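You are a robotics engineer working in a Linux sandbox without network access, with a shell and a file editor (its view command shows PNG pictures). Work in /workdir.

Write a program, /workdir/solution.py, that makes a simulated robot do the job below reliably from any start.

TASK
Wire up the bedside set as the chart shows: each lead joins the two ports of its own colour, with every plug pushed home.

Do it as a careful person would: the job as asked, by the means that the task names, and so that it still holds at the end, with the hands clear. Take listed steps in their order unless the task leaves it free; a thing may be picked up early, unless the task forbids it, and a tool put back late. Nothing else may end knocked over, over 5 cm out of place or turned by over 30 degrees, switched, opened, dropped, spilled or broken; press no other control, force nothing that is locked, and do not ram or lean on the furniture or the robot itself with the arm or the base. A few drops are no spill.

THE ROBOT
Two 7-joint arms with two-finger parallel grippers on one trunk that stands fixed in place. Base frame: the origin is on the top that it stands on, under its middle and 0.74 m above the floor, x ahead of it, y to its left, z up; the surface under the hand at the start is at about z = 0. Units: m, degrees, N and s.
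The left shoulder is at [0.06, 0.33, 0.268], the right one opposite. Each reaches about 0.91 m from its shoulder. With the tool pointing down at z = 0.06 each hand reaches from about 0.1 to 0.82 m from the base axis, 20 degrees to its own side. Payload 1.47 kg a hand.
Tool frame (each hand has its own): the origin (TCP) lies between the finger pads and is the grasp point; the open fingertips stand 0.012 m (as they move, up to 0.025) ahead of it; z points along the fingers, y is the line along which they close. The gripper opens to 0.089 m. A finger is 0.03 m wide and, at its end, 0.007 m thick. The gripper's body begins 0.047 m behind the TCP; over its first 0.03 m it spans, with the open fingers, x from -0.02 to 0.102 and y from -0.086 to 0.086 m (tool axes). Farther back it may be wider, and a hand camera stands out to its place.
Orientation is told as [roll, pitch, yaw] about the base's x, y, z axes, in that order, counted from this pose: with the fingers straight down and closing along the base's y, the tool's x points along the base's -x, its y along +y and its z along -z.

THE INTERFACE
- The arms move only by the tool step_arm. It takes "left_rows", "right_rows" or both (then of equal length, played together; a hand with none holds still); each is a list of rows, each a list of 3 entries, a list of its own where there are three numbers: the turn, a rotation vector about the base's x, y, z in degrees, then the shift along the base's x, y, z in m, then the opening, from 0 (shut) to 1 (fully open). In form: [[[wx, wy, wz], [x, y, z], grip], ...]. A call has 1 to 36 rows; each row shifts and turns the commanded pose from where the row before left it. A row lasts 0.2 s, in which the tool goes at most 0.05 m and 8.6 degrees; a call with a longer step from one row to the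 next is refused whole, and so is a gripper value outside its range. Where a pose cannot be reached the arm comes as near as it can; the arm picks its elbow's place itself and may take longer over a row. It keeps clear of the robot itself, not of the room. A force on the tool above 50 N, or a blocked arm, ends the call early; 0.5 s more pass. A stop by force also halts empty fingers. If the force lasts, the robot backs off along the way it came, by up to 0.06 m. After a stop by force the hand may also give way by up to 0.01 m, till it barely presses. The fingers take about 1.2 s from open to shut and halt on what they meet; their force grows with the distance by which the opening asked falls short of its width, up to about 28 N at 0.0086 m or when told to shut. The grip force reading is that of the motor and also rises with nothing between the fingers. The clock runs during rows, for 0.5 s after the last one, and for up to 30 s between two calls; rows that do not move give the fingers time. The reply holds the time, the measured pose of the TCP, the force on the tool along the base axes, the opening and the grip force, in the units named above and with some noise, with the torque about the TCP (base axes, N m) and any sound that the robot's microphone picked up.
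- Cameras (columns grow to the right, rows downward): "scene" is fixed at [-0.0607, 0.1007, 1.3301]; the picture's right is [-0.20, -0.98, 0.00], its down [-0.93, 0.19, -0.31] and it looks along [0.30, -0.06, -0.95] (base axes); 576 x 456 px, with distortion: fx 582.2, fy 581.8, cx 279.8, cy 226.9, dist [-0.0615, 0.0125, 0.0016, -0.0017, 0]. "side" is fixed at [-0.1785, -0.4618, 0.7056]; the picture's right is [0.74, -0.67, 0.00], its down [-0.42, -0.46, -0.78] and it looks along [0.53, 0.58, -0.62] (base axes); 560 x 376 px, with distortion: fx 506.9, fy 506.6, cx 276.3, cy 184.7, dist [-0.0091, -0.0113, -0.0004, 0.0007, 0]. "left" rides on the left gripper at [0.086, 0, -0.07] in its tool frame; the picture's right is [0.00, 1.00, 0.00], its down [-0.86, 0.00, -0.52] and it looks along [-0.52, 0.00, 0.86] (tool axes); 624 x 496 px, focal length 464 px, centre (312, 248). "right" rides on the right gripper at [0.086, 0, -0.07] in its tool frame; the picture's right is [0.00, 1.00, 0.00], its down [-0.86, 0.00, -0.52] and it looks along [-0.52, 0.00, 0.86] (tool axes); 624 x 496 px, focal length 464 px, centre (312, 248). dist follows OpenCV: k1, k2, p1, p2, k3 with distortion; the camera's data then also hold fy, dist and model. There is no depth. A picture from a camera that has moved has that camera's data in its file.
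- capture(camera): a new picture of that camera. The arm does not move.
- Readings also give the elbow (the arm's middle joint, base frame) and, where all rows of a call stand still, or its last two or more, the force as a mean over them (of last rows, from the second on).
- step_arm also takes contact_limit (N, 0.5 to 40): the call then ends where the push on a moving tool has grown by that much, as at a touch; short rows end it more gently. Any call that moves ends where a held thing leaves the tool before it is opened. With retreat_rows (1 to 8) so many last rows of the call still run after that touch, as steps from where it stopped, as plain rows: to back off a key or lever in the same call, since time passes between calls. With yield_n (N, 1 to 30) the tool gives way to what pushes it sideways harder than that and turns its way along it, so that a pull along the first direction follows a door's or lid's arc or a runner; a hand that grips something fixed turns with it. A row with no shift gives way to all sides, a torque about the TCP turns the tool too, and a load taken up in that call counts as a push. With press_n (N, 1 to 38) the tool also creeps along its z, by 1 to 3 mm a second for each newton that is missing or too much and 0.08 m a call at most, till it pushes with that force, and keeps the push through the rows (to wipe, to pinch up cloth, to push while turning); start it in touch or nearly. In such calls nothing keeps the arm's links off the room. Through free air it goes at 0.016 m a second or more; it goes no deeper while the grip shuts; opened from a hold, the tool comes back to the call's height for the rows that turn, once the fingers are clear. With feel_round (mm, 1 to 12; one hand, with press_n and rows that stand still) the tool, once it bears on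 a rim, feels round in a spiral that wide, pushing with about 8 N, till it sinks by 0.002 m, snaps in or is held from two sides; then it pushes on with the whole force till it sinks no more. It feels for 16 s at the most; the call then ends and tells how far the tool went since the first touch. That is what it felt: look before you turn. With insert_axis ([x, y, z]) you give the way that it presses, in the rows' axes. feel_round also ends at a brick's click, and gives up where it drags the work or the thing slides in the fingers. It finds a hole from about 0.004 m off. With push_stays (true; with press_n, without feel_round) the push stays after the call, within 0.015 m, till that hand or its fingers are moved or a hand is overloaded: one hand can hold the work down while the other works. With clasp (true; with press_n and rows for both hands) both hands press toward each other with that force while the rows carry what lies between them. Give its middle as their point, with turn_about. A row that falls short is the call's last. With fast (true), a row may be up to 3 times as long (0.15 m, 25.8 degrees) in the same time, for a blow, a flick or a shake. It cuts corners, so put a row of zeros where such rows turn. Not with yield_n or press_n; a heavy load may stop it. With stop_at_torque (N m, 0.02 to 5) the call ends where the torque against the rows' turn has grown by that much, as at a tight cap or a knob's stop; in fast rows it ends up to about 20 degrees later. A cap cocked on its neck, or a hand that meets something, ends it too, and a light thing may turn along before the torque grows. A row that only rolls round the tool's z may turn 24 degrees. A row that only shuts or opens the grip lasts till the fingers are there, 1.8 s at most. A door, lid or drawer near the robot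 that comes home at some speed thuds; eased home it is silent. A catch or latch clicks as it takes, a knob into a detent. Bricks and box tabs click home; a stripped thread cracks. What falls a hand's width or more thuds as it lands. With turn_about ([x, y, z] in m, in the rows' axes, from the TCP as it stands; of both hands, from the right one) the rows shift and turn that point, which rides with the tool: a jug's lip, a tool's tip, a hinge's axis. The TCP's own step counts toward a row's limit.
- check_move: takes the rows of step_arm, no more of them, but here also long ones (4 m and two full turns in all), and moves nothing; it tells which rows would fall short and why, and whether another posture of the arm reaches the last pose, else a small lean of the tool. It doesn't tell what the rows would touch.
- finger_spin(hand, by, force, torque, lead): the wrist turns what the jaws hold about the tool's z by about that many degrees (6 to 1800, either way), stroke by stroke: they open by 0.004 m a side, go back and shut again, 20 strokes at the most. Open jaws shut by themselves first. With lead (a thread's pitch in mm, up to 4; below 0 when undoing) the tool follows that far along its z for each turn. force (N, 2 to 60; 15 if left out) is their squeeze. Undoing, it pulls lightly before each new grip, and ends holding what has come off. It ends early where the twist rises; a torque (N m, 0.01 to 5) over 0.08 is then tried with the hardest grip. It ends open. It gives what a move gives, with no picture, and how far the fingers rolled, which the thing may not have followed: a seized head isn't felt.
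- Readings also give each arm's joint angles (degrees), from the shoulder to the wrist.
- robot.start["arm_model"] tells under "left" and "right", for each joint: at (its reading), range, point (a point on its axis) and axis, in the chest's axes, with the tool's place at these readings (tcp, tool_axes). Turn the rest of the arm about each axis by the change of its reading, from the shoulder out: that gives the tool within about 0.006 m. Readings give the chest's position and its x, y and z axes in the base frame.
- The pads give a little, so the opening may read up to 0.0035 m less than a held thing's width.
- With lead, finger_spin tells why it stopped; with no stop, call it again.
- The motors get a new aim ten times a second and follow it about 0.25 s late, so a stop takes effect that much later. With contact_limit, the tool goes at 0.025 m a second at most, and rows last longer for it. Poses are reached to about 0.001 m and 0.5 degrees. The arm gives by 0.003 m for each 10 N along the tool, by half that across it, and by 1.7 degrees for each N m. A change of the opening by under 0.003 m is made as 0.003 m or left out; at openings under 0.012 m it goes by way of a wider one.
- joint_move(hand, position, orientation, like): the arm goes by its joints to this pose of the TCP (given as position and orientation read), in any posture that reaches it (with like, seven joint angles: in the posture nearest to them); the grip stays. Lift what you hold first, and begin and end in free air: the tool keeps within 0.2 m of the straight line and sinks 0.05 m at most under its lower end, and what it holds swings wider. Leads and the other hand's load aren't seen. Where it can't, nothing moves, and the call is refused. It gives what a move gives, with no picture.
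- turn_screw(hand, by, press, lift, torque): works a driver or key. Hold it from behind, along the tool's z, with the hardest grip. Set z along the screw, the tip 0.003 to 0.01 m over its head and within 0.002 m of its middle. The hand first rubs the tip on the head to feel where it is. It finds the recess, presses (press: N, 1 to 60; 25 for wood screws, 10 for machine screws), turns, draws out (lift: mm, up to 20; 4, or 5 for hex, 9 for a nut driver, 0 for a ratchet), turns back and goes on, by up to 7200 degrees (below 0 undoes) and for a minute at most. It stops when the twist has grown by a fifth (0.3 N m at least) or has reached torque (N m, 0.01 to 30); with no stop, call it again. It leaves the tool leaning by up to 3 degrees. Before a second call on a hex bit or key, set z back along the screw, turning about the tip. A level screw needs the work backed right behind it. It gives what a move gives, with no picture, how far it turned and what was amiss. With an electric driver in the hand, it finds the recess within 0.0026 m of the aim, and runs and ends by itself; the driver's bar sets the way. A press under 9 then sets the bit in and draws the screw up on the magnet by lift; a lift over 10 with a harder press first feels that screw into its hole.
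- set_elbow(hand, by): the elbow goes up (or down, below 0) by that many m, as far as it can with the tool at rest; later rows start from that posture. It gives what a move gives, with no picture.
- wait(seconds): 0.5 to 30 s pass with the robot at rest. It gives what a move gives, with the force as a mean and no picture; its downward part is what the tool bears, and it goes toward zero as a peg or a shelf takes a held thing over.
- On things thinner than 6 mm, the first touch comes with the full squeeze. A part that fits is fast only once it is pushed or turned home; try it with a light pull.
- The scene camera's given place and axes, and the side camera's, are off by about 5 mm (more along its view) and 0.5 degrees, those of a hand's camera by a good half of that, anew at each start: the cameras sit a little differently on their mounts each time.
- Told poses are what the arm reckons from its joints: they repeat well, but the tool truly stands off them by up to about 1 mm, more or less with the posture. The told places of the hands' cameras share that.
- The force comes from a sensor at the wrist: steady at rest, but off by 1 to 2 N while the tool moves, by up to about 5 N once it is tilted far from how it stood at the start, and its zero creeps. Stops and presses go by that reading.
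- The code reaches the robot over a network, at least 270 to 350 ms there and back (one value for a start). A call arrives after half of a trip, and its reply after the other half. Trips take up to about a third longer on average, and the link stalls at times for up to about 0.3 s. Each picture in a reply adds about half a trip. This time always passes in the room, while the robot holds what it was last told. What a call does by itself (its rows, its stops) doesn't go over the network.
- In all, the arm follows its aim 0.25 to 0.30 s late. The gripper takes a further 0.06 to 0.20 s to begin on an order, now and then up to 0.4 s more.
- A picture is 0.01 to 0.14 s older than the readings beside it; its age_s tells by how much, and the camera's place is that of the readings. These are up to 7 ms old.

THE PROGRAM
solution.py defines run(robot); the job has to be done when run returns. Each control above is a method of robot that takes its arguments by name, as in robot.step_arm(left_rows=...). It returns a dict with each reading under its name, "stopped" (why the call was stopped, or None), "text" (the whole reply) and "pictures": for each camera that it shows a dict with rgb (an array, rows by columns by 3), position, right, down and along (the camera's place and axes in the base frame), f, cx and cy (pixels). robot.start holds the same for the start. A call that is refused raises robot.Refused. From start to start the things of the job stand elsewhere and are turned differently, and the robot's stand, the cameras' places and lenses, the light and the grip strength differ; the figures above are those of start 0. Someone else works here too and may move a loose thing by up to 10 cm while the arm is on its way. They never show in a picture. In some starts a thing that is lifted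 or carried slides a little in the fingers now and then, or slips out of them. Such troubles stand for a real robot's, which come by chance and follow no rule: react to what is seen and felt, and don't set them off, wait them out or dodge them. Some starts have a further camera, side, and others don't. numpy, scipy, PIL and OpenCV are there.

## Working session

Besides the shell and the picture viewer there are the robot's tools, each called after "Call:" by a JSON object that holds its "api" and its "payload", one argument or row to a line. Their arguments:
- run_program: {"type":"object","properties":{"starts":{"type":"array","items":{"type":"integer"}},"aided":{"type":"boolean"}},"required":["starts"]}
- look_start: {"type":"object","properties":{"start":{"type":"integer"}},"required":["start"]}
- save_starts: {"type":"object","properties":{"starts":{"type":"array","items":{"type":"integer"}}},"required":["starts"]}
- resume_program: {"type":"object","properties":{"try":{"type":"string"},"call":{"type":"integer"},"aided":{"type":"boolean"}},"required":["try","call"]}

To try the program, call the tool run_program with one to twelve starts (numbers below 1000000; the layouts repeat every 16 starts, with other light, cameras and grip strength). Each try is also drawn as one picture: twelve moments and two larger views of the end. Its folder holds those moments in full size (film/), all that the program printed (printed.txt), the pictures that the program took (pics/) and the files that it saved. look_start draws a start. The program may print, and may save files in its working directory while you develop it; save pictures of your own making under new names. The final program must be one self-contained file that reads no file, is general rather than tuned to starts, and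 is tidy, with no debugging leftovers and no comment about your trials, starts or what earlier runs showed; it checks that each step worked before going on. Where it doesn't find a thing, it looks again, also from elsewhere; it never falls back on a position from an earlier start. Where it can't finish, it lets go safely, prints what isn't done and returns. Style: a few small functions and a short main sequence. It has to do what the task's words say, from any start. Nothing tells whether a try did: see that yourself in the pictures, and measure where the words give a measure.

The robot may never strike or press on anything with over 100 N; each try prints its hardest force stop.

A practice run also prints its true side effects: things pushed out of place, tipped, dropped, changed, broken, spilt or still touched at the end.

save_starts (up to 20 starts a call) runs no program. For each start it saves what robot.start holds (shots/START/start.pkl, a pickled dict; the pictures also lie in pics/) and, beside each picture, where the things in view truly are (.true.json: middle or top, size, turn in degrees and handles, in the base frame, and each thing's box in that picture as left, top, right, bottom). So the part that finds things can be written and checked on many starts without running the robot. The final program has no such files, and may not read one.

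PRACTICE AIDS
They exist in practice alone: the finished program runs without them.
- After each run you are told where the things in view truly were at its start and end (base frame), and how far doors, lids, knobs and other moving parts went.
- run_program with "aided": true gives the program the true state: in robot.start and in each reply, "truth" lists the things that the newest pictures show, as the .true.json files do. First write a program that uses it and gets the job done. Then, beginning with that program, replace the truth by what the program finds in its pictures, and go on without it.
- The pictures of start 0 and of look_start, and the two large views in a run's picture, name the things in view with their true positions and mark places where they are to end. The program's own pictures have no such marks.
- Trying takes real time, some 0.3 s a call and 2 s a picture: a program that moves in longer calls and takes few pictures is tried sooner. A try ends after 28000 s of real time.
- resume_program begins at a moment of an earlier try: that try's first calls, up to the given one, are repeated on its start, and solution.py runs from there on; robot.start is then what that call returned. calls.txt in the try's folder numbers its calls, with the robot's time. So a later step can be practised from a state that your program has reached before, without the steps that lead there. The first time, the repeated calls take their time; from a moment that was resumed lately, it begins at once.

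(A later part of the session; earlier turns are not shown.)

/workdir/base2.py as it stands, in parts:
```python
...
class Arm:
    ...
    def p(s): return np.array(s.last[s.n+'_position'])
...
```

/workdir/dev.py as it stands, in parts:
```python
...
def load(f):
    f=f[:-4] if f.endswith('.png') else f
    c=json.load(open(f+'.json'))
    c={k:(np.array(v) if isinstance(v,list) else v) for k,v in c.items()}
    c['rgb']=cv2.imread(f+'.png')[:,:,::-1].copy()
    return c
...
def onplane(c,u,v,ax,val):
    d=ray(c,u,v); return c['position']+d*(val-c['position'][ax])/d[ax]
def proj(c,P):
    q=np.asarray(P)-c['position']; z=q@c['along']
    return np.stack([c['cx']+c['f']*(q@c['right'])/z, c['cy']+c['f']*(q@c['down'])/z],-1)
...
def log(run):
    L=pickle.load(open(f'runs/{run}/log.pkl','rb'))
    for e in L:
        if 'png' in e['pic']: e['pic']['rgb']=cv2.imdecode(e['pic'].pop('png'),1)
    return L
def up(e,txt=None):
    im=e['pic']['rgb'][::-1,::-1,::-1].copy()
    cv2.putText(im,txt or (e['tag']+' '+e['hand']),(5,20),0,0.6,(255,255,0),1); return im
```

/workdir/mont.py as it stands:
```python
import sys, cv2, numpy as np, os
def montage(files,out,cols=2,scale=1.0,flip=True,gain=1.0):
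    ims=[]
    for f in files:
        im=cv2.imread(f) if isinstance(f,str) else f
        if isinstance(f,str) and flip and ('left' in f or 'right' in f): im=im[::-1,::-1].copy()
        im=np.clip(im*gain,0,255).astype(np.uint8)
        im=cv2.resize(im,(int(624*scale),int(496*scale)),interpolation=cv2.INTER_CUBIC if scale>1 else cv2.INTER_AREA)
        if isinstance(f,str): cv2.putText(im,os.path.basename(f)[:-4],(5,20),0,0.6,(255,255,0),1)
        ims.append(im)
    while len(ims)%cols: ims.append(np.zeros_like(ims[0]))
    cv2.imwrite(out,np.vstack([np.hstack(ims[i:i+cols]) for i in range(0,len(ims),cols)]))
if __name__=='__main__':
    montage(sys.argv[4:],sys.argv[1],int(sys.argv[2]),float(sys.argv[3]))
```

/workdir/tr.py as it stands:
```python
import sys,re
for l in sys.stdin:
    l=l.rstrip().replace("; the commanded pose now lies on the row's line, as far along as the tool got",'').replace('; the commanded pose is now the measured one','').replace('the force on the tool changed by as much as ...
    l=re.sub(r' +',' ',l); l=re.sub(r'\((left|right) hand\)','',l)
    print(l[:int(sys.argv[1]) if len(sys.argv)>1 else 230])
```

```bash
cd /workdir && p(){ echo "== $1"; sed -n "$2" runs/010_start$1/trace.txt | python3 tr.py 330; }; p 26 42,48p; p 22 49,63p | grep -v '###'; p 20 159,184p | grep -v '###' | cut -c1-200; p 27 132,144p | cut -c1-200; grep -c "hardest press" runs/0{09,10}*/trace.txt | grep -v ':0'
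```

```text
== 26
t=86.2 right up at [ 0.4036 -0.1799 0.0974] [-0.5, -5.9, 0.5] F [-0.1, 0.2, -0.3] w 0.0224 0.0 elb -0.344 j7 -145.9 []
t=87.5 right up at [ 0.3734 -0.1798 0.1371] [-0.5, -6.0, 0.5] F [0.0, 0.3, -0.3] w 0.0224 0.1 elb -0.388 j7 -140.9 []
t=89.9 left over at [0.3403 0.27 0.3599] [-0.1, 17.6, -0.3] F [-0.2, -0.5, -0.3] w 0.0888 0.0 elb 0.368 j7 -165.6 []
t=92.3 right over at [ 0.3391 -0.0697 0.3601] [0.0, 17.9, 0.3] F [-0.3, 0.1, 0.4] w 0.0888 0.0 elb -0.328 j7 -141.9 []
t=96.4 right park at [ 0.3558 -0.2632 0.3434] [-1.4, 5.2, -21.6] F [-0.1, 0.1, -0.3] w 0.0888 0.0 elb -0.42 j7 -135.1 ['the right forearm leant on something, up to 63 N', 'hardest press of base, trunk or arm so far: 61 N', 'stops so far: 1', 'row 7 : the arm was blocked (forearm on something outside)']
t=97.9 right elbow at [ 0.3559 -0.2631 0.3435] [-1.4, 5.1, -21.6] F [-0.1, 0.1, -0.2] w 0.0888 0.0 elb -0.384 j7 -141.3 ['hardest press of base, trunk or arm so far: 61 N', 'stops so far: 1']
t=100.2 left hover at [0.3366 0.416 0.1297] [-0.1, -8.0, -4.6] F [-0.2, -0.6, -0.4] w 0.0259 0.1 elb 0.481 j7 -167.3 ['hardest press of base, trunk or arm so far: 61 N', 'stops so far: 1']
== 22
t=97.7 right grip at [ 0.3525 -0.3465 0.0271] [0.1, -7.9, -7.9] F [0.2, -0.3, 0.2] w 0.0124 27.4 elb -0.346 j7 -163.9 []
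t=99.6 right lift at [ 0.3466 -0.3465 0.0773] [0.1, -7.9, -7.9] F [0.2, -0.5, -0.4] w 0.0124 26.7 elb -0.355 j7 -164.8 []
t=101.1 right back at [ 0.3381 -0.3468 0.0772] [0.1, -8.0, -7.9] F [0.2, -0.6, -0.2] w 0.0124 27.3 elb -0.356 j7 -164.7 []
t=104.6 right carry at [ 0.3378 -0.2796 0.0768] [-0.2, -7.9, 0.1] F [0.2, -0.3, -0.3] w 0.0124 27.2 elb -0.363 j7 -160.1 []
t=106.6 right front at [ 0.3865 -0.2798 0.0574] [-0.2, -7.9, 0.0] F [0.1, -0.4, -0.3] w 0.0124 26.6 elb -0.34 j7 -162.9 []
t=109.0 right touch at [ 0.3943 -0.2801 0.0565] [-0.2, -8.0, 0.0] F [0.1, -0.9, -0.4] w 0.0124 27.1 elb -0.338 j7 -163.6 ["row 5 : TOUCH"]
t=123.9 right feel at [ 0.4006 -0.2811 0.0602] [1.8, -6.2, 0.1] F [-1.2, -0.6, -0.7] w 0.0116 26.9 elb -0.339 j7 -170.8 ['the right tool went since the first touch: [0.0042, -0.0012, 0.0035]', 'row 10 : it sank and bears again, or is held from two sides']
t=125.8 right grip at [ 0.4007 -0.2811 0.0602] [1.8, -6.2, 0.1] F [-0.1, -0.5, -0.1] w 0.0224 0.0 elb -0.338 j7 -170.8 []
t=127.2 right up at [ 0.3979 -0.2814 0.0999] [1.8, -6.3, 0.1] F [-0.2, -0.3, -0.3] w 0.0224 0.1 elb -0.354 j7 -168.4 []
t=128.5 right up at [ 0.3673 -0.2816 0.1397] [1.8, -6.3, 0.1] F [0.2, -0.7, -0.1] w 0.0224 0.2 elb -0.375 j7 -165.8 []
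== 20
t=291.1 right touch at [ 0.3943 -0.2801 0.0561] [-0.1, -8.3, 0.2] F [0.3, 0.9, -0.1] w 0.0124 27.5 elb -0.334 j7 -165.6 ["row 5 : TOUCH"]
t=296.0 right feel at [ 0.4053 -0.2799 0.0565] [-0.1, -5.5, 0.3] F [-0.9, 0.0, 0.9] w 0.012 28.1 elb -0.33 j7 -168.3 ['the right tool went since the first touch: [0.0084, 0.0002, 0.0004]', 'heard: sna
t=297.9 right grip at [ 0.4053 -0.2799 0.0564] [-0.1, -5.5, 0.3] F [0.2, -0.4, 0.0] w 0.0229 0.1 elb -0.33 j7 -168.4 []
t=299.5 right up at [ 0.4021 -0.2798 0.0965] [-0.1, -5.6, 0.3] F [0.4, 0.1, 0.1] w 0.0229 0.1 elb -0.342 j7 -167.7 []
t=300.8 right up at [ 0.372 -0.2802 0.1362] [-0.1, -5.7, 0.3] F [0.0, 0.1, -0.2] w 0.0229 0.0 elb -0.359 j7 -166.3 []
t=303.3 left over at [0.3401 0.1702 0.3604] [0.2, 17.6, -0.5] F [0.5, -0.8, -0.1] w 0.0888 0.1 elb 0.352 j7 -154.2 []
t=305.7 right over at [ 0.3395 -0.1701 0.3595] [-0.1, 17.5, 0.1] F [0.1, 0.1, 0.1] w 0.0888 0.0 elb -0.344 j7 -155.4 []
t=308.9 left park at [0.3597 0.3411 0.3402] [-0.1, 0.0, 29.5] F [0.5, -0.2, -0.2] w 0.0888 0.0 elb 0.383 j7 -143.4 []
t=311.2 right hover at [ 0.3167 -0.2512 0.1296] [-0.1, -8.0, -24.0] F [0.2, 0.4, 0.2] w 0.0225 0.0 elb -0.362 j7 -134.1 []
t=313.1 right low at [ 0.3165 -0.2517 0.0596] [-0.2, -8.0, -24.0] F [0.4, 0.1, 0.4] w 0.0225 0.1 elb -0.337 j7 -130.5 []
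t=316.5 right down at [ 0.3165 -0.2508 0.0264] [-0.1, -8.1, -24.0] F [0.7, 0.2, 1.2] w 0.0225 0.1 elb -0.32 j7 -125.2 ["row 7 : TOUCH"]
t=318.3 right grip at [ 0.3163 -0.2508 0.0264] [-0.1, -8.1, -24.0] F [0.2, 0.0, 0.3] w 0.012 28.3 elb -0.32 j7 -125.2 []
t=320.5 right lift at [ 0.3104 -0.2507 0.0762] [-0.1, -8.0, -24.0] F [0.8, -0.1, -0.2] w 0.012 28.1 elb -0.349 j7 -130.9 []
t=322.4 right back at [ 0.3107 -0.2507 0.076 ] [-0.1, -8.0, -24.0] F [0.6, -0.1, -0.1] w 0.012 27.8 elb -0.349 j7 -130.9 []
t=324.8 right carry at [ 0.3379 -0.2255 0.0765] [0.0, -7.8, 0.2] F [0.1, -0.8, -0.5] w 0.012 27.6 elb -0.351 j7 -152.9 []
t=326.9 right front at [ 0.3824 -0.2251 0.0561] [0.0, -7.8, 0.1] F [-0.2, -0.1, -0.1] w 0.012 28.0 elb -0.327 j7 -154.6 []
t=329.6 right touch at [ 0.3918 -0.2252 0.0559] [0.0, -7.8, 0.1] F [-0.9, -0.5, 0.4] w 0.012 27.6 elb -0.325 j7 -155.3 ["row 5 : TOUCH"]
t=333.5 right feel at [ 0.4058 -0.2252 0.0551] [0.0, -6.1, 0.4] F [-1.1, 0.2, 0.2] w 0.012 27.9 elb -0.32 j7 -158.5 ['the right tool went since the first touch: [0.0139, 0.0, -0.0005]', 'heard: snap',
t=335.7 right grip at [ 0.4057 -0.2253 0.055 ] [0.0, -6.0, 0.4] F [-0.8, -0.1, 0.1] w 0.0229 0.4 elb -0.32 j7 -158.6 []
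t=337.2 right up at [ 0.4009 -0.2264 0.0937] [0.0, -5.8, 0.3] F [-1.8, -1.4, -2.1] w 0.0229 0.2 elb -0.334 j7 -159.2 []
== 27
t=276.8 right down at [ 0.2946 -0.1374 0.0308] [0.0, -8.2, -27.0] F [0.1, -0.7, 2.8] w 0.0225 0.1 elb -0.304 j7 -97.4 ["row 7 : TOUCH"]
t=278.7 right grip at [ 0.2946 -0.1373 0.031 ] [0.0, -8.2, -27.0] F [0.4, 0.3, 0.9] w 0.0115 28.0 elb -0.304 j7 -97.4 []
### gripped green [-9.5 -0.8 26.6] [0.306, -0.144, 0.006] -116.0 90
t=280.8 right lift at [ 0.2894 -0.1373 0.0809] [0.0, -8.2, -27.0] F [0.2, 0.0, -0.2] w 0.0115 27.5 elb -0.334 j7 -107.5 []
### lifted green [-9.5 -0.7 27.5] [0.301, -0.144, 0.055] -116.0 90
t=282.8 right back at [ 0.2895 -0.1375 0.0805] [-0.1, -8.2, -27.0] F [0.0, 0.0, -0.1] w 0.0115 28.4 elb -0.334 j7 -107.5 []
t=285.8 right carry at [ 0.3385 -0.1252 0.0807] [-0.1, -8.2, -0.2] F [-0.1, -0.3, -0.2] w 0.0115 28.1 elb -0.322 j7 -136.4 []
### carried green [-8.7 -0.7 27.2] [0.351, -0.126, 0.055] -90.0 90
t=288.0 right front at [ 0.3825 -0.1252 0.0597] [-0.1, -8.0, 0.2] F [-0.1, -0.1, -0.3] w 0.0115 27.6 elb -0.303 j7 -136.5 []
### front green [-8.9 -0.8 26.2] [0.395, -0.126, 0.035] -90.0 90
t=290.6 right touch at [ 0.3896 -0.1257 0.0597] [-0.1, -8.0, 0.2] F [0.1, 0.0, 0.2] w 0.0 23.1 elb -0.301 j7 -137.0 ["row 5 : TOUCH"]
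t=309.3 right feel at [ 0.4106 -0.1274 0.056 ] [-0.4, -7.5, 0.2] F [-8.1, -2.4, 3.1] w 0.0 22.6 elb -0.297 j7 -138.5 ['the right tool went since the first touch: [0.0001, -0.0022, -0.0041]']
### in green [16. 16.8 48.2] [0.401, -0.111, 0.006] -67.0 90
runs/010_start26/trace.txt:100
```

```bash
cd /workdir && tail -3 runs/010_start20/trace.txt | python3 tr.py 300; python3 - <<'E'
from dev import *
from mont import montage
L=log('010_start20')
ims=[up(e) for e in L if e['hand']=='right' and e['tag']=='over']
n=len(L)
sel=[ims[0],ims[1],ims[6],ims[7]]+[up(e) for e in L[-10:] if e['tag'] in('low','in','after')]+[ims[-1]]
montage(sel,'v/a1.png',4,0.8)
for e in L[-12:]:
    print(e['tag'],[(t['centre'],t['tilt']) for t in e['truth'] if t['name']=='red plug'])
import pickle
for s in range(16):
    st=pickle.load(open(f'shots/{s}/start.pkl','rb')); print(s,st['right_elbow'],st['right_position'],st['left_elbow'],st['left_position'])
E
```

```text
t=338.5 right up at [ 0.3728 -0.2249 0.1361] [0.1, -6.2, 0.4] F [0.4, 0.0, 0.3] w 0.0229 0.1 elb -0.357 j7 -157.8 []
t=342.0 left over at [0.3398 0.1707 0.3602] [-0.2, 18.1, -0.7] F [0.5, -1.1, -0.4] w 0.0888 0.0 elb 0.353 j7 -154.3 []
t=344.1 right over at [ 0.3397 -0.1698 0.3597] [-0.1, 17.9, 0.2] F [0.4, 0.6, 0.2] w 0.0888 0.1 elb -0.346 j7 -155.0 []
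over [([0.414, -0.06, 0.036], 90), ([0.414, -0.28, 0.036], 90)]
over [([0.414, -0.06, 0.036], 90), ([0.414, -0.28, 0.036], 90)]
hover [([0.414, -0.06, 0.036], 90), ([0.414, -0.28, 0.036], 90)]
low [([0.414, -0.06, 0.036], 90), ([0.414, -0.28, 0.036], 90)]
gripped [([0.414, -0.06, 0.036], 90), ([0.414, -0.28, 0.036], 90)]
lifted [([0.414, -0.06, 0.036], 90), ([0.414, -0.28, 0.036], 89)]
carried [([0.414, -0.06, 0.036], 90), ([0.414, -0.279, 0.036], 89)]
front [([0.414, -0.06, 0.036], 90), ([0.414, -0.279, 0.036], 89)]
in [([0.414, -0.06, 0.036], 90), ([0.414, -0.278, 0.036], 90)]
after [([0.414, -0.06, 0.036], 90), ([0.412, -0.28, 0.037], 87)]
over [([0.414, -0.06, 0.036], 90), ([0.412, -0.28, 0.037], 87)]
over [([0.414, -0.06, 0.036], 90), ([0.412, -0.28, 0.037], 87)]
0 [0.0503, -0.503, 0.51] [0.3909, -0.2467, 0.2781] [0.04, 0.3709, 0.5621] [0.3765, 0.1094, 0.3433]
1 [0.0801, -0.459, 0.536] [0.4181, -0.1982, 0.2992] [0.07, 0.336, 0.565] [0.4428, 0.1356, 0.2699]
2 [0.0781, -0.459, 0.5361] [0.4169, -0.2006, 0.3122] [0.043, 0.4029, 0.556] [0.3699, 0.1282, 0.3236]
3 [0.0741, -0.4711, 0.5298] [0.412, -0.2111, 0.2933] [0.0449, 0.397, 0.5582] [0.3723, 0.1233, 0.3379]
4 [0.085, -0.4381, 0.544] [0.4265, -0.182, 0.2858] [0.0339, 0.3511, 0.564] [0.3786, 0.0996, 0.2903]
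5 [0.0289, -0.4279, 0.547] [0.3582, -0.1579, 0.3264] [0.031, 0.4251, 0.549] [0.3592, 0.1578, 0.3608]
6 [0.075, -0.4669, 0.5319] [0.4141, -0.2079, 0.3073] [0.038, 0.3479, 0.5642] [0.3804, 0.0936, 0.3403]
7 [0.002, -0.5359, 0.474] [0.3426, -0.3111, 0.3403] [0.0969, 0.3058, 0.5619] [0.4558, 0.0798, 0.2723]
8 [0.0319, -0.4331, 0.546] [0.3547, -0.1655, 0.3707] [0.0751, 0.321, 0.5649] [0.4481, 0.1158, 0.285]
9 [0.0229, -0.445, 0.54] [0.3494, -0.1758, 0.3384] [0.0689, 0.3371, 0.5651] [0.4426, 0.1354, 0.2733]
10 [0.0441, -0.3622, 0.564] [0.3793, -0.098, 0.33] [0.0587, 0.5377, 0.4812] [0.3745, 0.2725, 0.3334]
11 [0.108, -0.298, 0.5599] [0.4591, -0.0576, 0.3441] [0.0282, 0.4159, 0.551] [0.4337, 0.2862, 0.2741]
12 [0.0179, -0.459, 0.5329] [0.3395, -0.1952, 0.3727] [0.0449, 0.3613, 0.564] [0.3795, 0.0969, 0.344]
13 [0.026, -0.444, 0.541] [0.3496, -0.1764, 0.3663] [0.0299, 0.358, 0.5629] [0.3764, 0.1101, 0.3434]
14 [0.0821, -0.4488, 0.5399] [0.4216, -0.1919, 0.2735] [0.0822, 0.3161, 0.5647] [0.4505, 0.1073, 0.2659]
15 [0.0191, -0.4481, 0.538] [0.348, -0.1784, 0.3292] [0.032, 0.422, 0.5501] [0.3594, 0.1544, 0.3596]
```

View /workdir/v/a1.png

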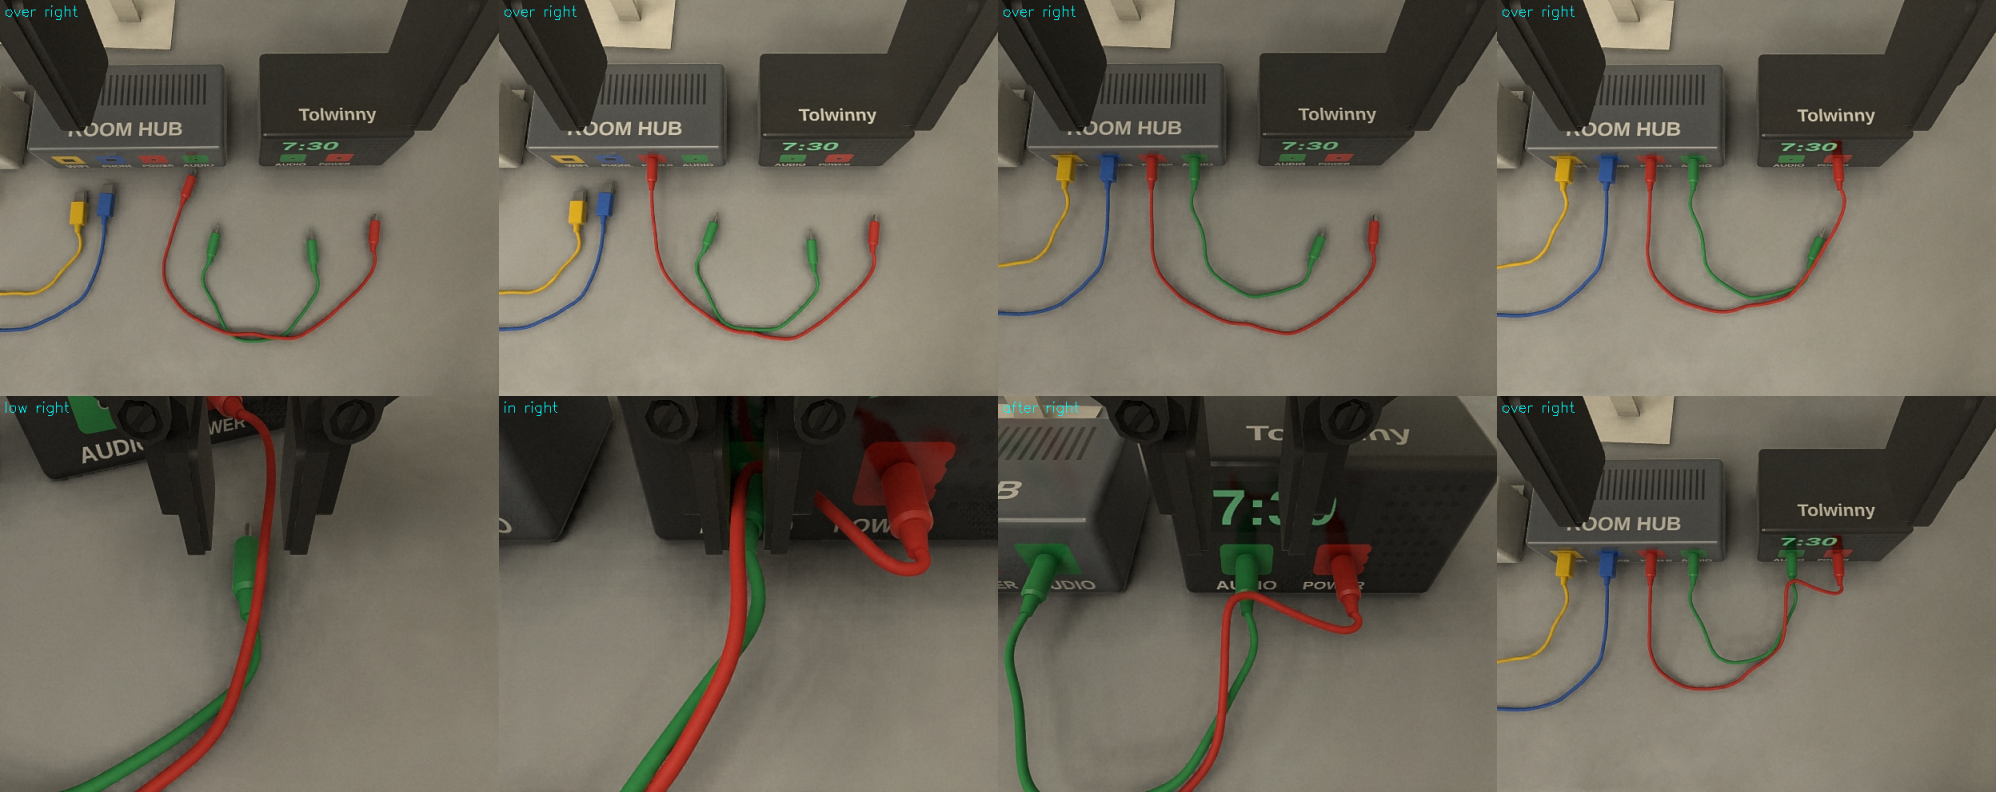

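```bash
cd /workdir && python3 - <<'E'
from dev import *
import glob
runs=[os.path.basename(r) for r in sorted(glob.glob('runs/009*')+glob.glob('runs/010*'))]
for r in runs:
    L=log(r); out=[]
    for hand in ('left','right'):
        st={}
        meds=[]
        for e in L:
            if e['hand']!=hand or e['tag'] not in('over','hover'): continue
            c=e['pic']; im=cv2.GaussianBlur(c['rgb'],(0,0),1.0).astype(np.float32)
            med=np.median(im[:250].reshape(-1,3),0); meds.append(med)
            hsv=cv2.cvtColor(im/med/4,cv2.COLOR_RGB2HSV)
            for t in e['truth']:
                if 'plug' in t['name']:
                    c2={k:np.array(v) for k,v in c.items() if k!='rgb' and k!='model'}
                    u,v=proj(c2,np.array(t['centre']))
                    if 5<u<619 and 5<v<320: st.setdefault(t['name'][:-5],[]).append(hsv[int(v),int(u)]*[1,1,4])
        s=f"{r[4:]} {hand[0]} med {np.median(meds,0).round()} "
        for k in ('red','yellow','green','blue'):
            if k in st:
                a=np.array(st[k]); a[:,0]=(a[:,0]+60)%360-60; m=np.median(a,0); s+=f"| {k[0]} {m[0]:.0f} {m[1]:.2f} {m[2]:.2f} "
        print(s)
E
```

```text
start19 l med [140. 135. 129.] | r 3 0.73 1.12 | y 46 0.83 1.41 | g 137 0.59 0.80 | b 221 0.69 1.08 
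start19 r med [134. 127. 119.] | r 4 0.74 1.08 | y 46 0.73 1.42 | g 136 0.61 0.81 | b 221 0.58 1.18 
start21 l med [148. 136. 121.] | r 3 0.74 1.03 | y 47 0.84 1.39 | g 136 0.60 0.76 | b 221 0.70 1.08 
start21 r med [146. 133. 119.] | r 3 0.70 1.18 | y 47 0.78 1.51 | g 135 0.58 0.89 | b 221 0.70 1.19 
start25 l med [146. 134. 120.] | r 3 0.22 0.85 | y 46 0.86 1.33 | g 136 0.59 0.78 | b 221 0.68 1.10 
start25 r med [148. 140. 129.] | r 3 0.71 1.12 | y 47 0.85 1.44 | g 136 0.58 0.87 | b 221 0.64 1.22 
start28 l med [91. 89. 87.] | r 4 0.77 1.15 | y 46 0.87 1.48 | g 136 0.56 0.96 | b 220 0.72 1.11 
start28 r med [127. 126. 119.] | r 3 0.71 1.17 | y 47 0.80 1.46 | g 136 0.54 0.93 | b 220 0.71 1.14 
start17 l med [136. 129. 117.] | r 4 0.81 1.03 | y 47 0.86 1.32 | g 136 0.46 1.02 | b 221 0.69 1.08 
start17 r med [123. 121. 115.] | r 3 0.75 1.11 | y 46 0.78 1.35 | g 135 0.54 0.91 | b 221 0.71 1.09 
start18 l med [115. 113. 111.] | r 1 0.38 0.70 | y 46 0.84 1.44 | g 137 0.54 0.87 | b 220 0.70 1.12 
start18 r med [120. 113. 105.] | r 3 0.74 0.94 | y 46 0.80 1.47 | g 136 0.54 0.96 | b 220 0.69 1.15 
start20 l med [130. 124. 112.] | r 3 0.75 1.08 | y 47 0.86 1.41 | g 136 0.60 0.78 | b 220 0.71 1.09 
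start20 r med [139. 133. 118.] | r 4 0.76 1.09 | y 47 0.82 1.33 | g 136 0.58 0.91 | b 221 0.70 1.08 
start22 l med [126. 120. 116.] | r 2 0.65 0.81 | y 46 0.82 1.38 | g 135 0.52 0.70 | b 221 0.67 1.05 
start22 r med [113. 103.  97.] | r 4 0.76 1.15 | y 46 0.86 1.40 | g 136 0.58 0.91 | b 221 0.66 1.16 
start23 l med [119. 112. 104.] | r 3 0.75 1.00 | y 46 0.84 1.47 | g 136 0.58 0.76 | b 222 0.62 1.20 
start23 r med [127. 120. 112.] | r 3 0.71 1.23 | y 47 0.81 1.56 | g 136 0.49 1.12 | b 221 0.69 1.22 
start24 l med [107. 106. 101.] | r 3 0.75 1.14 | y 45 0.84 1.43 | g 137 0.62 0.86 | b 220 0.70 1.11 
start24 r med [112. 108. 102.] | r 4 0.75 1.05 | y 45 0.87 0.90 | g 137 0.65 0.78 | b 221 0.64 1.05 
start26 l med [121. 118. 108.] | r 4 0.73 1.14 | y 46 0.87 1.35 | g 135 0.58 0.82 | b 220 0.68 1.11 
start26 r med [103. 102.  94.] | r 4 0.75 1.12 | y 46 0.85 1.48 | g 136 0.56 0.91 | b 222 0.64 1.27 
start27 l med [113. 103.  96.] | r 3 0.76 1.06 | y 46 0.88 1.39 | g 136 0.61 0.71 | b 221 0.68 1.13 
start27 r med [115. 105.  98.] | r 3 0.75 1.19 | y 47 0.86 1.55 | g 136 0.57 0.92 | b 221 0.69 1.19 
start29 l med [123. 107.  93.] | r 3 0.67 1.16 | y 46 0.88 1.38 | g 136 0.62 0.71 | b 221 0.66 1.02 
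start29 r med [126. 115. 103.] | r 4 0.75 1.11 | y 46 0.85 1.37 | g 136 0.62 0.82 | b 223 0.51 1.27 
start30 l med [108. 105.  95.] | r 4 0.76 1.11 | y 46 0.89 1.44 | g 137 0.62 0.84 | b 220 0.69 1.12 
start30 r med [110. 102.  90.] | r 4 0.75 1.19 | y 47 0.88 1.42 | g 136 0.61 0.90 | b 221 0.63 1.22 
start31 l med [162. 151. 140.] | r 4 0.75 1.10 | y 47 0.86 1.37 | g 135 0.55 0.88 | b 221 0.66 1.13 
start31 r med [155. 143. 132.] | r 4 0.75 1.06 | y 46 0.80 1.42 | g 135 0.58 0.87 | b 222 0.55 1.24 
start32 l med [130. 127. 120.] | r 3 0.73 1.09 | y 46 0.84 1.42 | g 137 0.59 0.79 | b 221 0.68 1.18 
start32 r med [126. 123. 117.] | r 3 0.74 1.14 | y 47 0.77 1.45 | g 137 0.61 0.86 | b 220 0.66 1.16 
```

```bash
cd /workdir && python3 - <<'E'
from dev import *
import glob
from mont import montage
runs=[os.path.basename(r) for r in sorted(glob.glob('runs/009*')+glob.glob('runs/010*'))]
ims=[]
for r in runs:
    L=log(r)
    for hand in ('left','right'):
        E=[e for e in L if e['hand']==hand and e['tag']=='ports']
        c=E[0]['pic']; e=E[0]
        if hand=='left': print(r[9:],c['rgb'].shape,{k:c[k] for k in c if k not in('rgb','position','right','down','along')},(e['R'].T@(np.array(c['position'])-e['p'])).round(4),(e['R'].T@np.array(c['along'])).round(3),e['w'])
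        m=np.max([e['pic']['rgb'] for e in E],0)[::-1,::-1,::-1]
        if len(ims)<8: ims.append(np.hstack([cv2.resize(m[110:190,60:160],None,fx=3,fy=3,interpolation=cv2.INTER_CUBIC),cv2.resize(m[110:190,464:564],None,fx=3,fy=3,interpolation=cv2.INTER_CUBIC)]))
cv2.imwrite('v/a1.png',np.vstack([np.hstack(ims[i:i+2]) for i in range(0,8,2)]))
E
```

```text
19 (496, 624, 3) {'f': 464.2, 'cx': 312.0, 'cy': 248.0, 'age_s': 0.137} [ 0.0876  0.0009 -0.07  ] [-0.518  0.001  0.855] 0.0887
21 (496, 624, 3) {'f': 464.2, 'cx': 312.0, 'cy': 248.0, 'age_s': 0.051} [ 0.0864 -0.0012 -0.0693] [-0.516  0.002  0.856] 0.0889
25 (496, 624, 3) {'f': 464.2, 'cx': 312.0, 'cy': 248.0, 'age_s': 0.034} [ 0.0871  0.0015 -0.0696] [-0.517 -0.002  0.856] 0.0889
28 (496, 624, 3) {'f': 464.2, 'cx': 312.0, 'cy': 248.0, 'age_s': 0.038} [ 0.0852  0.0003 -0.0691] [-0.517 -0.002  0.856] 0.0887
17 (496, 624, 3) {'f': 464.2, 'cx': 312.0, 'cy': 248.0, 'age_s': 0.109} [ 0.0855  0.0004 -0.0691] [-0.515 -0.001  0.857] 0.0888
18 (496, 624, 3) {'f': 464.2, 'cx': 312.0, 'cy': 248.0, 'age_s': 0.134} [ 0.0876  0.0011 -0.0694] [-0.517 -0.002  0.856] 0.0888
20 (496, 624, 3) {'f': 464.2, 'cx': 312.0, 'cy': 248.0, 'age_s': 0.02} [ 0.0865 -0.0012 -0.0696] [-0.517 -0.     0.856] 0.0888
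22 (496, 624, 3) {'f': 464.2, 'cx': 312.0, 'cy': 248.0, 'age_s': 0.039} [ 0.0857  0.0005 -0.0688] [-0.516 -0.002  0.857] 0.0888
23 (496, 624, 3) {'f': 464.2, 'cx': 312.0, 'cy': 248.0, 'age_s': 0.028} [ 0.0867 -0.0008 -0.0699] [-0.516 -0.002  0.857] 0.0888
24 (496, 624, 3) {'f': 464.2, 'cx': 312.0, 'cy': 248.0, 'age_s': 0.046} [ 0.0856  0.0001 -0.0692] [-0.518  0.001  0.855] 0.0888
26 (496, 624, 3) {'f': 464.2, 'cx': 312.0, 'cy': 248.0, 'age_s': 0.083} [ 0.0849 -0.0006 -0.0686] [-0.515  0.001  0.857] 0.0888
27 (496, 624, 3) {'f': 464.2, 'cx': 312.0, 'cy': 248.0, 'age_s': 0.045} [ 0.0869 -0.0002 -0.0695] [-0.517 -0.004  0.856] 0.0887
29 (496, 624, 3) {'f': 464.2, 'cx': 312.0, 'cy': 248.0, 'age_s': 0.122} [ 0.0878 -0.0003 -0.0697] [-0.516 -0.001  0.856] 0.0888
30 (496, 624, 3) {'f': 464.2, 'cx': 312.0, 'cy': 248.0, 'age_s': 0.037} [ 0.0879  0.0003 -0.0699] [-0.518 -0.002  0.856] 0.0889
31 (496, 624, 3) {'f': 464.2, 'cx': 312.0, 'cy': 248.0, 'age_s': 0.106} [ 0.0858  0.0011 -0.0692] [-0.519 -0.002  0.855] 0.0888
32 (496, 624, 3) {'f': 464.2, 'cx': 312.0, 'cy': 248.0, 'age_s': 0.117} [ 0.0878 -0.0005 -0.0695] [-0.518  0.     0.855] 0.0889
```

View /workdir/v/a1.png

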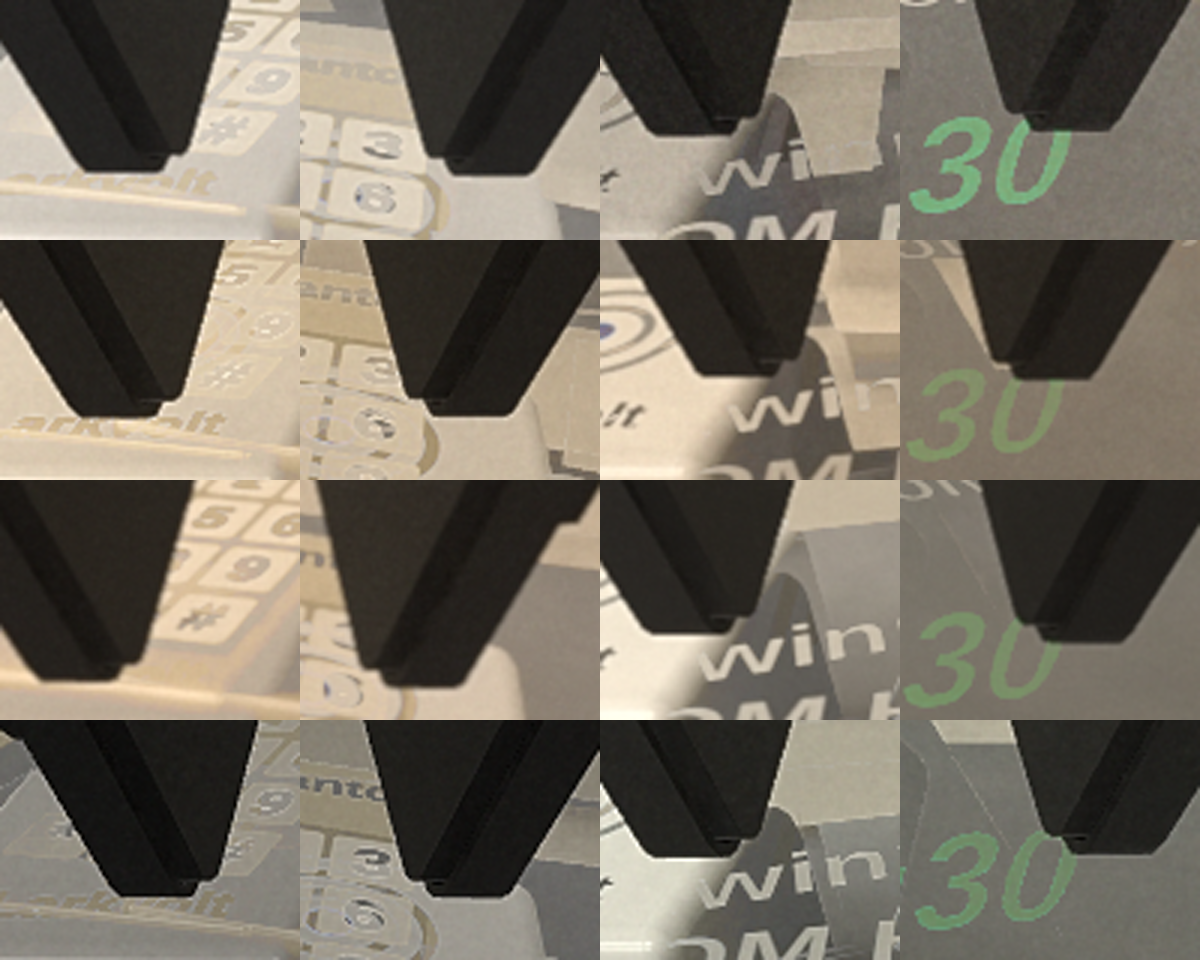

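```bash
cd /workdir && python3 - <<'E'
import pickle,numpy as np
from scipy.spatial.transform import Rotation as Rot
R0=np.diag([-1.,1,-1])
for s in range(0,16,2):
    st=pickle.load(open(f'shots/{s}/start.pkl','rb'))
    for h in ('left','right'):
        R=Rot.from_euler('xyz',st[h+'_orientation'],degrees=True).as_matrix()@R0
        c=st['pictures'][h]
        print(s,h,(R.T@(np.array(c['position'])-st[h+'_position'])).round(4),(R.T@np.array(c['along'])).round(4),(R.T@np.array(c['right'])).round(4),end='  ')
    print()
E
```

```text
0 left [ 0.0865  0.0015 -0.0693] [-0.5169 -0.0017  0.8561] [-9.0e-04  1.0e+00  1.4e-03]  0 right [ 0.0861  0.0001 -0.0704] [-0.5179 -0.0014  0.8555] [-0.      1.      0.0017]  
2 left [ 0.0868  0.0013 -0.0698] [-5.168e-01 -8.000e-04  8.560e-01] [9.0e-04 1.0e+00 1.5e-03]  2 right [ 0.086   0.0002 -0.07  ] [-0.518  -0.0013  0.8554] [6.e-04 1.e+00 2.e-03]  
4 left [ 0.0877 -0.0001 -0.0695] [-0.5152 -0.      0.8571] [-9.e-04  1.e+00 -5.e-04]  4 right [ 0.0865  0.0003 -0.0703] [-0.5161  0.      0.8566] [-1.e-04  1.e+00 -1.e-04]  
6 left [ 0.0859 -0.0011 -0.0696] [-5.173e-01 -5.000e-04  8.557e-01] [-0.e+00  1.e+00  6.e-04]  6 right [ 0.0866 -0.0001 -0.0705] [-0.5162 -0.001   0.8564] [-7.e-04  1.e+00  7.e-04]  
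8 left [ 0.0864  0.001  -0.0697] [-0.5168 -0.0011  0.8562] [-8.e-04  1.e+00  8.e-04]  8 right [ 0.0862  0.0001 -0.0702] [-0.5169 -0.0015  0.8561] [2.0e-04 1.0e+00 1.8e-03]  
10 left [ 0.0852 -0.0001 -0.0693] [-5.176e-01 -1.000e-04  8.556e-01] [-8.e-04  1.e+00 -5.e-04]  10 right [ 0.0863 -0.0001 -0.0703] [-0.5175  0.0015  0.8557] [ 2.0e-04  1.0e+00 -1.6e-03]  
12 left [ 0.0861 -0.0012 -0.0695] [-0.5175 -0.0018  0.8558] [-6.0e-04  1.0e+00  1.7e-03]  12 right [ 0.0861 -0.0001 -0.0704] [-0.5167 -0.0012  0.8561] [-4.0e-04  1.0e+00  1.2e-03]  
14 left [ 0.0852 -0.0011 -0.0693] [-0.5176  0.0009  0.8556] [ 3.e-04  1.e+00 -8.e-04]  14 right [ 0.0863  0.     -0.0705] [-5.183e-01  4.000e-04  8.552e-01] [ 2.e-04  1.e+00 -3.e-04]  
```

```bash
cd /workdir && cat > cal.py <<'E'
from dev import *
import glob
np.set_printoptions(precision=4,suppress=True,linewidth=200)
runs=[os.path.basename(r) for r in sorted(glob.glob('runs/009*')+glob.glob('runs/010*'))]
def tips(pics):
    g=np.max([p['rgb'].max(2) for p in pics],0).astype(np.float32); g=cv2.GaussianBlur(g,(0,0),0.8)
    dark=np.percentile(g,4); thr=dark+0.3*(np.median(g)-dark)
    n,lab,st,_=cv2.connectedComponentsWithStats((g<thr).astype(np.uint8))
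    out=[]
    for i in np.argsort(-st[1:,4])[:2]+1:
        v,u=np.nonzero(lab==i); rows=np.bincount(v); top=np.argmax(rows>=12)
        out.append((u[(v>=top)&(v<top+4)].mean(),top,st[i,4]))
    return np.array(sorted(out))
P=[]
for r in runs:
    L=log(r)
    for hand in ('left','right'):
        E=[e for e in L if e['hand']==hand and e['tag']=='ports']
        T=tips([e['pic'] for e in E])
        e=E[-1]; c={k:np.array(v) for k,v in e['pic'].items()}
        cl=dict(c,position=e['R'].T@(c['position']-e['p']),**{k:e['R'].T@c[k] for k in('right','down','along')})
        q=np.array([onplane(cl,u,v,2,0.012) for u,v,_ in T]); P.append(q)
        if len(P)<13: print(r[9:],hand,T.round(1).ravel(),q[:,:2].ravel())
print(np.mean(P,0),np.std(P,0))
E
python3 cal.py
```

```text
19 left [   95.5   328.  15921.    522.8   329.  15944. ] [ 0.0165 -0.0491  0.0165  0.0492]
19 right [  102.    343.  14345.    532.8   341.  14427. ] [ 0.0096 -0.05    0.0099  0.0521]
21 left [  102.4   328.  16073.    525.    328.  16033. ] [ 0.0144 -0.0489  0.0147  0.0487]
21 right [  108.1   340.  14151.    517.1   341.  13983. ] [ 0.0107 -0.0481  0.0102  0.0491]
25 left [  118.    318.  17058.    537.8   320.  16239. ] [ 0.0193 -0.0432  0.0186  0.052 ]
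25 right [   97.9   332.  15775.    534.    336.  15119. ] [ 0.0142 -0.0498  0.0127  0.0517]
28 left [  102.7   328.  15770.    512.    328.  15807. ] [ 0.0152 -0.0477  0.0155  0.0455]
28 right [   88.2   342.  14734.    533.    341.  14724. ] [ 0.0114 -0.0539  0.0114  0.0508]
17 left [  102.7   332.  15059.    509.6   330.  15136. ] [ 0.0137 -0.0467  0.0147  0.0467]
17 right [   91.7   332.  15803.    534.3   334.  15453. ] [ 0.0135 -0.0514  0.0127  0.0516]
18 left [  105.2   340.  14236.    517.    336.  14694. ] [ 0.0125 -0.0481  0.0141  0.0482]
18 right [   88.2   326.  16246.    530.3   328.  16190. ] [ 0.0157 -0.0515  0.0152  0.0501]
[[ 0.0139 -0.0502  0.012 ]
 [ 0.0138  0.0498  0.012 ]] [[0.0022 0.0026 0.    ]
 [0.0022 0.0023 0.    ]]
```

```bash
cd /workdir && cat > see.py <<'E'
"""Wire up the bedside set: push both plugs of every lead home into the ports of its colour."""
from collections import Counter, namedtuple
from dataclasses import dataclass
from itertools import product

import cv2
import numpy as np
from scipy.optimize import least_squares, minimize
from scipy.spatial import cKDTree
from scipy.spatial.transform import Rotation

Kind = namedtuple("Kind", "label hue saturation width height nose boxy")
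KINDS = {
    "red": Kind(1, 3, 0.42, 0.0125, 0.0125, 0.010, False),
    "yellow": Kind(2, 46, 0.50, 0.016, 0.014, 0.013, True),
    "green": Kind(3, 136, 0.32, 0.0125, 0.0125, 0.014, False),
    "blue": Kind(4, 221, 0.36, 0.016, 0.014, 0.013, True),
}
PLAIN, HIDDEN = 0, 5                # pixel labels beside those of the four colours
BODY, BOOT, CORD = 0.028, 0.010, 0.004
PATCH, PATCH_HEIGHT = 0.028, 0.036  # the coloured square round a port, and roughly how high it sits
OPEN_TIP = np.array([0.0139, 0.050, 0.012])  # near edge of an open fingertip, tool frame
UP = np.array([0.0, 0.0, 1.0])


def direction(heading):
    return np.array([np.cos(np.radians(heading)), np.sin(np.radians(heading)), 0.0])


def heading_of(vector):
    return np.degrees(np.arctan2(vector[1], vector[0]))


def turned(heading, lean=0.0):
    return Rotation.from_euler("yz", [lean, heading], degrees=True).as_matrix()


def colour_labels(rgb):
    """Labels each pixel by lead colour, with the table top as the grey reference."""
    smooth = cv2.GaussianBlur(rgb.astype(np.float32), (0, 0), 0.7)
    table = np.median(smooth[: len(rgb) // 2: 4, ::4].reshape(-1, 3), axis=0)
    hue, saturation, value = cv2.split(cv2.cvtColor(smooth / np.maximum(table, 1), cv2.COLOR_RGB2HSV))
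    labels = np.where(value < 0.33, HIDDEN, PLAIN).astype(np.uint8)
    for kind in KINDS.values():
        in_hue = np.abs((hue - kind.hue + 180) % 360 - 180) < 20
        labels[in_hue & (saturation > kind.saturation) & (saturation * value > 0.14)] = kind.label
    return labels


class View:
    """A hand camera's picture: its colour labels and its geometry in the base frame."""

    def __init__(self, picture, shift=np.zeros(3)):
        self.axes = np.array([picture["right"], picture["down"], picture["along"]])
        self.origin = np.array(picture["position"]) + shift @ self.axes
        self.focal, self.centre = picture["f"], np.array([picture["cx"], picture["cy"]])
        self.labels = colour_labels(picture["rgb"])

    def project(self, points):
        local = (points - self.origin) @ self.axes.T
        return self.centre + self.focal * local[..., :2] / np.maximum(local[..., 2:], 0.01)

    def ray(self, pixels):
        flat = (np.asarray(pixels) - self.centre) / self.focal
        return flat @ self.axes[:2] + self.axes[2]

    def at_height(self, pixels, height):
        ray = self.ray(pixels)
        return self.origin + ray * ((height - self.origin[2]) / np.minimum(ray[..., 2], -0.05))[..., None]

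    def mask(self, colour):
        return (self.labels == KINDS[colour].label).astype(np.uint8)


def fingertip_pixels(pictures):
    """The two open fingertips: the ends of the areas that stay dark in all of the pictures."""
    grey = cv2.GaussianBlur(np.max([p["rgb"].max(2) for p in pictures], 0).astype(np.float32), (0, 0), 0.8)
    dark = np.percentile(grey, 4)
    _, areas, stats, _ = cv2.connectedComponentsWithStats((grey < dark + 0.3 * (np.median(grey) - dark)).astype(np.uint8))
    tips = []
    for area in np.argsort(-stats[1:, cv2.CC_STAT_AREA])[:2] + 1:
        rows, columns = np.nonzero(areas == area)
        end = np.argmax(np.bincount(rows) >= 12)
        tips.append((columns[(rows >= end) & (rows < end + 4)].mean(), end))
    return np.array(sorted(tips))


def camera_shift(picture, position, rotation, tips):
    """How far the camera sits off its told place (camera axes), judged by where it sees the fingertips."""
    view = View(picture)
    points = position + (OPEN_TIP * [[1, -1, 1], [1, 1, 1]]) @ rotation.T
    if len(tips) == 2:
        fit = least_squares(lambda shift: (view.project(points - shift @ view.axes) - tips).ravel(), np.zeros(3))
        if np.abs(fit.fun).max() < 5 and np.linalg.norm(fit.x) < 0.015:
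            return fit.x
    return np.zeros(3)


def port_sightings(view, colour):
    """Sights of a square of this colour with a hole in it: (rough place, ray origin, ray)."""
    contours, tree = cv2.findContours(view.mask(colour), cv2.RETR_CCOMP, cv2.CHAIN_APPROX_NONE)
    least, most = (0.1, 0.5) if KINDS[colour].boxy else (0.015, 0.18)
    for number, contour in enumerate(contours):
        outer = tree[0, number, 3]
        hole = cv2.moments(contour)
        if outer < 0 or hole["m00"] < 6:
            continue
        pixel = np.array([hole["m10"], hole["m01"]]) / hole["m00"]
        place, ray = view.at_height(pixel, PATCH_HEIGHT), view.ray(pixel)
        patch = cv2.contourArea(contours[outer])
        face_on = (PATCH * view.focal / ((place - view.origin) @ view.axes[2])) ** 2
        if 0.35 < patch / face_on < 1.4 and least < hole["m00"] / patch < most:
            yield place, view.origin, ray / np.linalg.norm(ray)


def crossing(sightings):
    """The point nearest to all of the rays."""
    across = [np.eye(3) - np.outer(ray, ray) for _, _, ray in sightings]
    return np.linalg.solve(sum(across), sum(a @ origin for a, (_, origin, _) in zip(across, sightings)))
E
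cat > t_ports.py <<'E'
import sys,glob,os,pickle
from dev import log
import see; from see import *
np.set_printoptions(precision=1,suppress=True,linewidth=200)
runs=[os.path.basename(r) for r in sorted(glob.glob('runs/009*')+glob.glob('runs/010*'))]
if not os.path.exists('v/ports.pkl'):
    pickle.dump({r:[e for e in log(r) if e['tag']=='ports'] for r in runs},open('v/ports.pkl','wb'))
D=pickle.load(open('v/ports.pkl','rb'))
PORTS={'blue':[0.295,-0.01],'yellow':[0.16,0.04],'red':[-0.06,-0.28],'green':[-0.11,-0.225]}
def ev(cal,verbose=False):
  errs={'left':[],'right':[]}
  for r in runs:
    s=int(r.split('start')[1])%16; d=np.array([-0.05,-0.05,0]) if s==7 else np.array([0,0.1,0]) if s in(10,11) else np.zeros(3)
    line=r[9:]
    for hand in errs:
        E=[e for e in D[r] if e['hand']==hand]
        sh=camera_shift(E[-1]['pic'],E[-1]['p'],E[-1]['R'],fingertip_pixels([e['pic'] for e in E])) if cal else np.zeros(3)
        V=[View(e['pic'],sh) for e in E]; ee=[]; ns=[]; false=0
        for col in PORTS:
            S=[s for v in V for s in port_sightings(v,col)]; used=0
            for y in PORTS[col]:
                P=np.array([0.4285,y,0.036])+d; g=[s for s in S if np.linalg.norm(s[0]-P)<0.03]; ns.append(len(g)); used+=len(g)
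                if len(g)>=2: ee.append((crossing(g)-P)*1000)
            false+=len(S)-used
        errs[hand].append(np.mean(ee,0)); line+=f' | {sh*1000} n{"".join(map(str,ns))} f{false} {np.mean(ee,0)} sd{np.std(ee,0)}'
    if verbose: print(line)
  for h in errs: print(h,'mean',np.mean(errs[h],0),'sd',np.std(errs[h],0))
ev(False); ev(True,True)
E
python3 t_ports.py
```

```text
left mean [-0.5 -0.2 -1.7] sd [4.8 1.9 3.4]
right mean [-2.9 -0.1  1.7] sd [3.1 1.4 1.9]
19 | [-0.   1.9 -0.6] n32321010 f0 [-0.8 -0.3 -0.2] sd[0.4 0.1 0.3] | [-1.  -3.1  0.1] n02112333 f1 [-2.9  0.2  0.1] sd[0.4 0.4 0.4]
21 | [ 0.   0.1 -2.3] n32321010 f0 [-1.4 -1.9  0.5] sd[0.2 0.3 0.3] | [-0.4 -3.6 -5. ] n02112333 f0 [-2.4 -1.5 -0.8] sd[1.3 0.4 0.7]
25 | [-4.5  3.5 -2.8] n32321010 f0 [-1.4  0.1  0.4] sd[0.3 0.1 0.2] | [-0.8 -0.1  1.3] n02112333 f1 [-2.  -0.5  0.9] sd[0.4 0.2 0.1]
28 | [ 1.2 -0.1 -7. ] n32321010 f0 [-1.  -0.3  0.5] sd[0.6 0.1 0.3] | [ 1.5 -1.2  3.6] n02112333 f0 [-1.1  0.6  0.3] sd[0.2 0.1 0.3]
17 | [ 0.  -1.1 -7.3] n32321010 f0 [-2.2 -0.4 -0.2] sd[0.7 0.5 0.2] | [-0.  -0.1  2.7] n02112333 f3 [-1.4  0.1  0.5] sd[0.6 0.3 0.4]
18 | [-0.2 -1.3 -4.6] n32321010 f0 [-0.7 -0.7  0.2] sd[0.2 0.2 1.1] | [0.8 1.6 2.5] n02112333 f2 [-1.6 -0.2  0.9] sd[0.2 0.1 0.1]
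20 | [ 0.8 -1.8  3.2] n22321010 f0 [-1.9  0.2 -0.6] sd[0.3 0.2 0.3] | [-0.2 -0.2  1.1] n02112333 f1 [-3.6  0.4 -0.6] sd[0.1 0.3 0.4]
22 | [2.  1.2 6.8] n32311010 f0 [-0.7  0.3  1.3] sd[0.1 0.1 0.3] | [-0.3 -0.6  1.5] n02112333 f1 [-2.5 -0.6  0.9] sd[0.2 0.3 0.3]
23 | [ 2.5 -0.5 -0.4] n31321000 f0 [-1.  -0.8  0.3] sd[0.4 0.1 0.5] | [ 3.8 -0.7 -3.4] n02123233 f4 [-1.8  1.2  0.3] sd[0.3 0.2 0.4]
24 | [-1.   1.7  1.4] n32321010 f0 [-1.1  0.9  0.7] sd[1.2 0.3 0.8] | [-2.5  1.9  5. ] n02112333 f0 [-2.7 -0.   0.4] sd[0.3 0.5 0.2]
26 | [ 1.5  0.4 -8.2] n23332021 f0 [-3.2  0.   0. ] sd[0.6 0.7 0.7] | [ 0.1 -0.9  0.8] n01011323 f1 [-2.2  0.5 -0. ] sd[0.3 0.2 0.1]
27 | [ 0.5  1.7 -1.1] n23332021 f0 [-2.6 -1.6 -1.1] sd[0.8 0.2 0.5] | [ 1.1 -0.2  0.8] n01011323 f0 [-0.8  0.7  0.7] sd[0.2 0.1 0.3]
29 | [0.9 2.1 2.8] n32321010 f0 [-2.3 -0.7  0.3] sd[0.1 0.1 0.3] | [-0.3 -1.2  3.6] n02112333 f1 [-2.9  0.  -0.7] sd[0.6 0.3 0.5]
30 | [-2.3  0.7 -0.3] n32321010 f0 [ 0.3  0.5 -0.8] sd[0.4 0.4 0.3] | [ 1.  -1.4  1.8] n02112333 f0 [-2.   0.4  0. ] sd[0.2 0.1 0.1]
31 | [-1.4 -1.3 -6.3] n32321010 f0 [-1.2 -0.7  1.2] sd[0.6 0.1 0.5] | [ 1.1 -1.1  2.5] n02112333 f6 [-1.6  1.4 -0.7] sd[0.5 0.2 0.1]
32 | [-0.2  4.3  2.4] n32321010 f0 [-1.1 -0.4 -1.1] sd[0.3 0.1 0.2] | [ 2.6 -1.1  1.9] n02112333 f3 [-3.4  0.6  0.4] sd[1.3 0.4 1.3]
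left mean [-1.4 -0.4  0.1] sd [0.8 0.7 0.7]
right mean [-2.2  0.2  0.2] sd [0.8 0.7 0.6]
```

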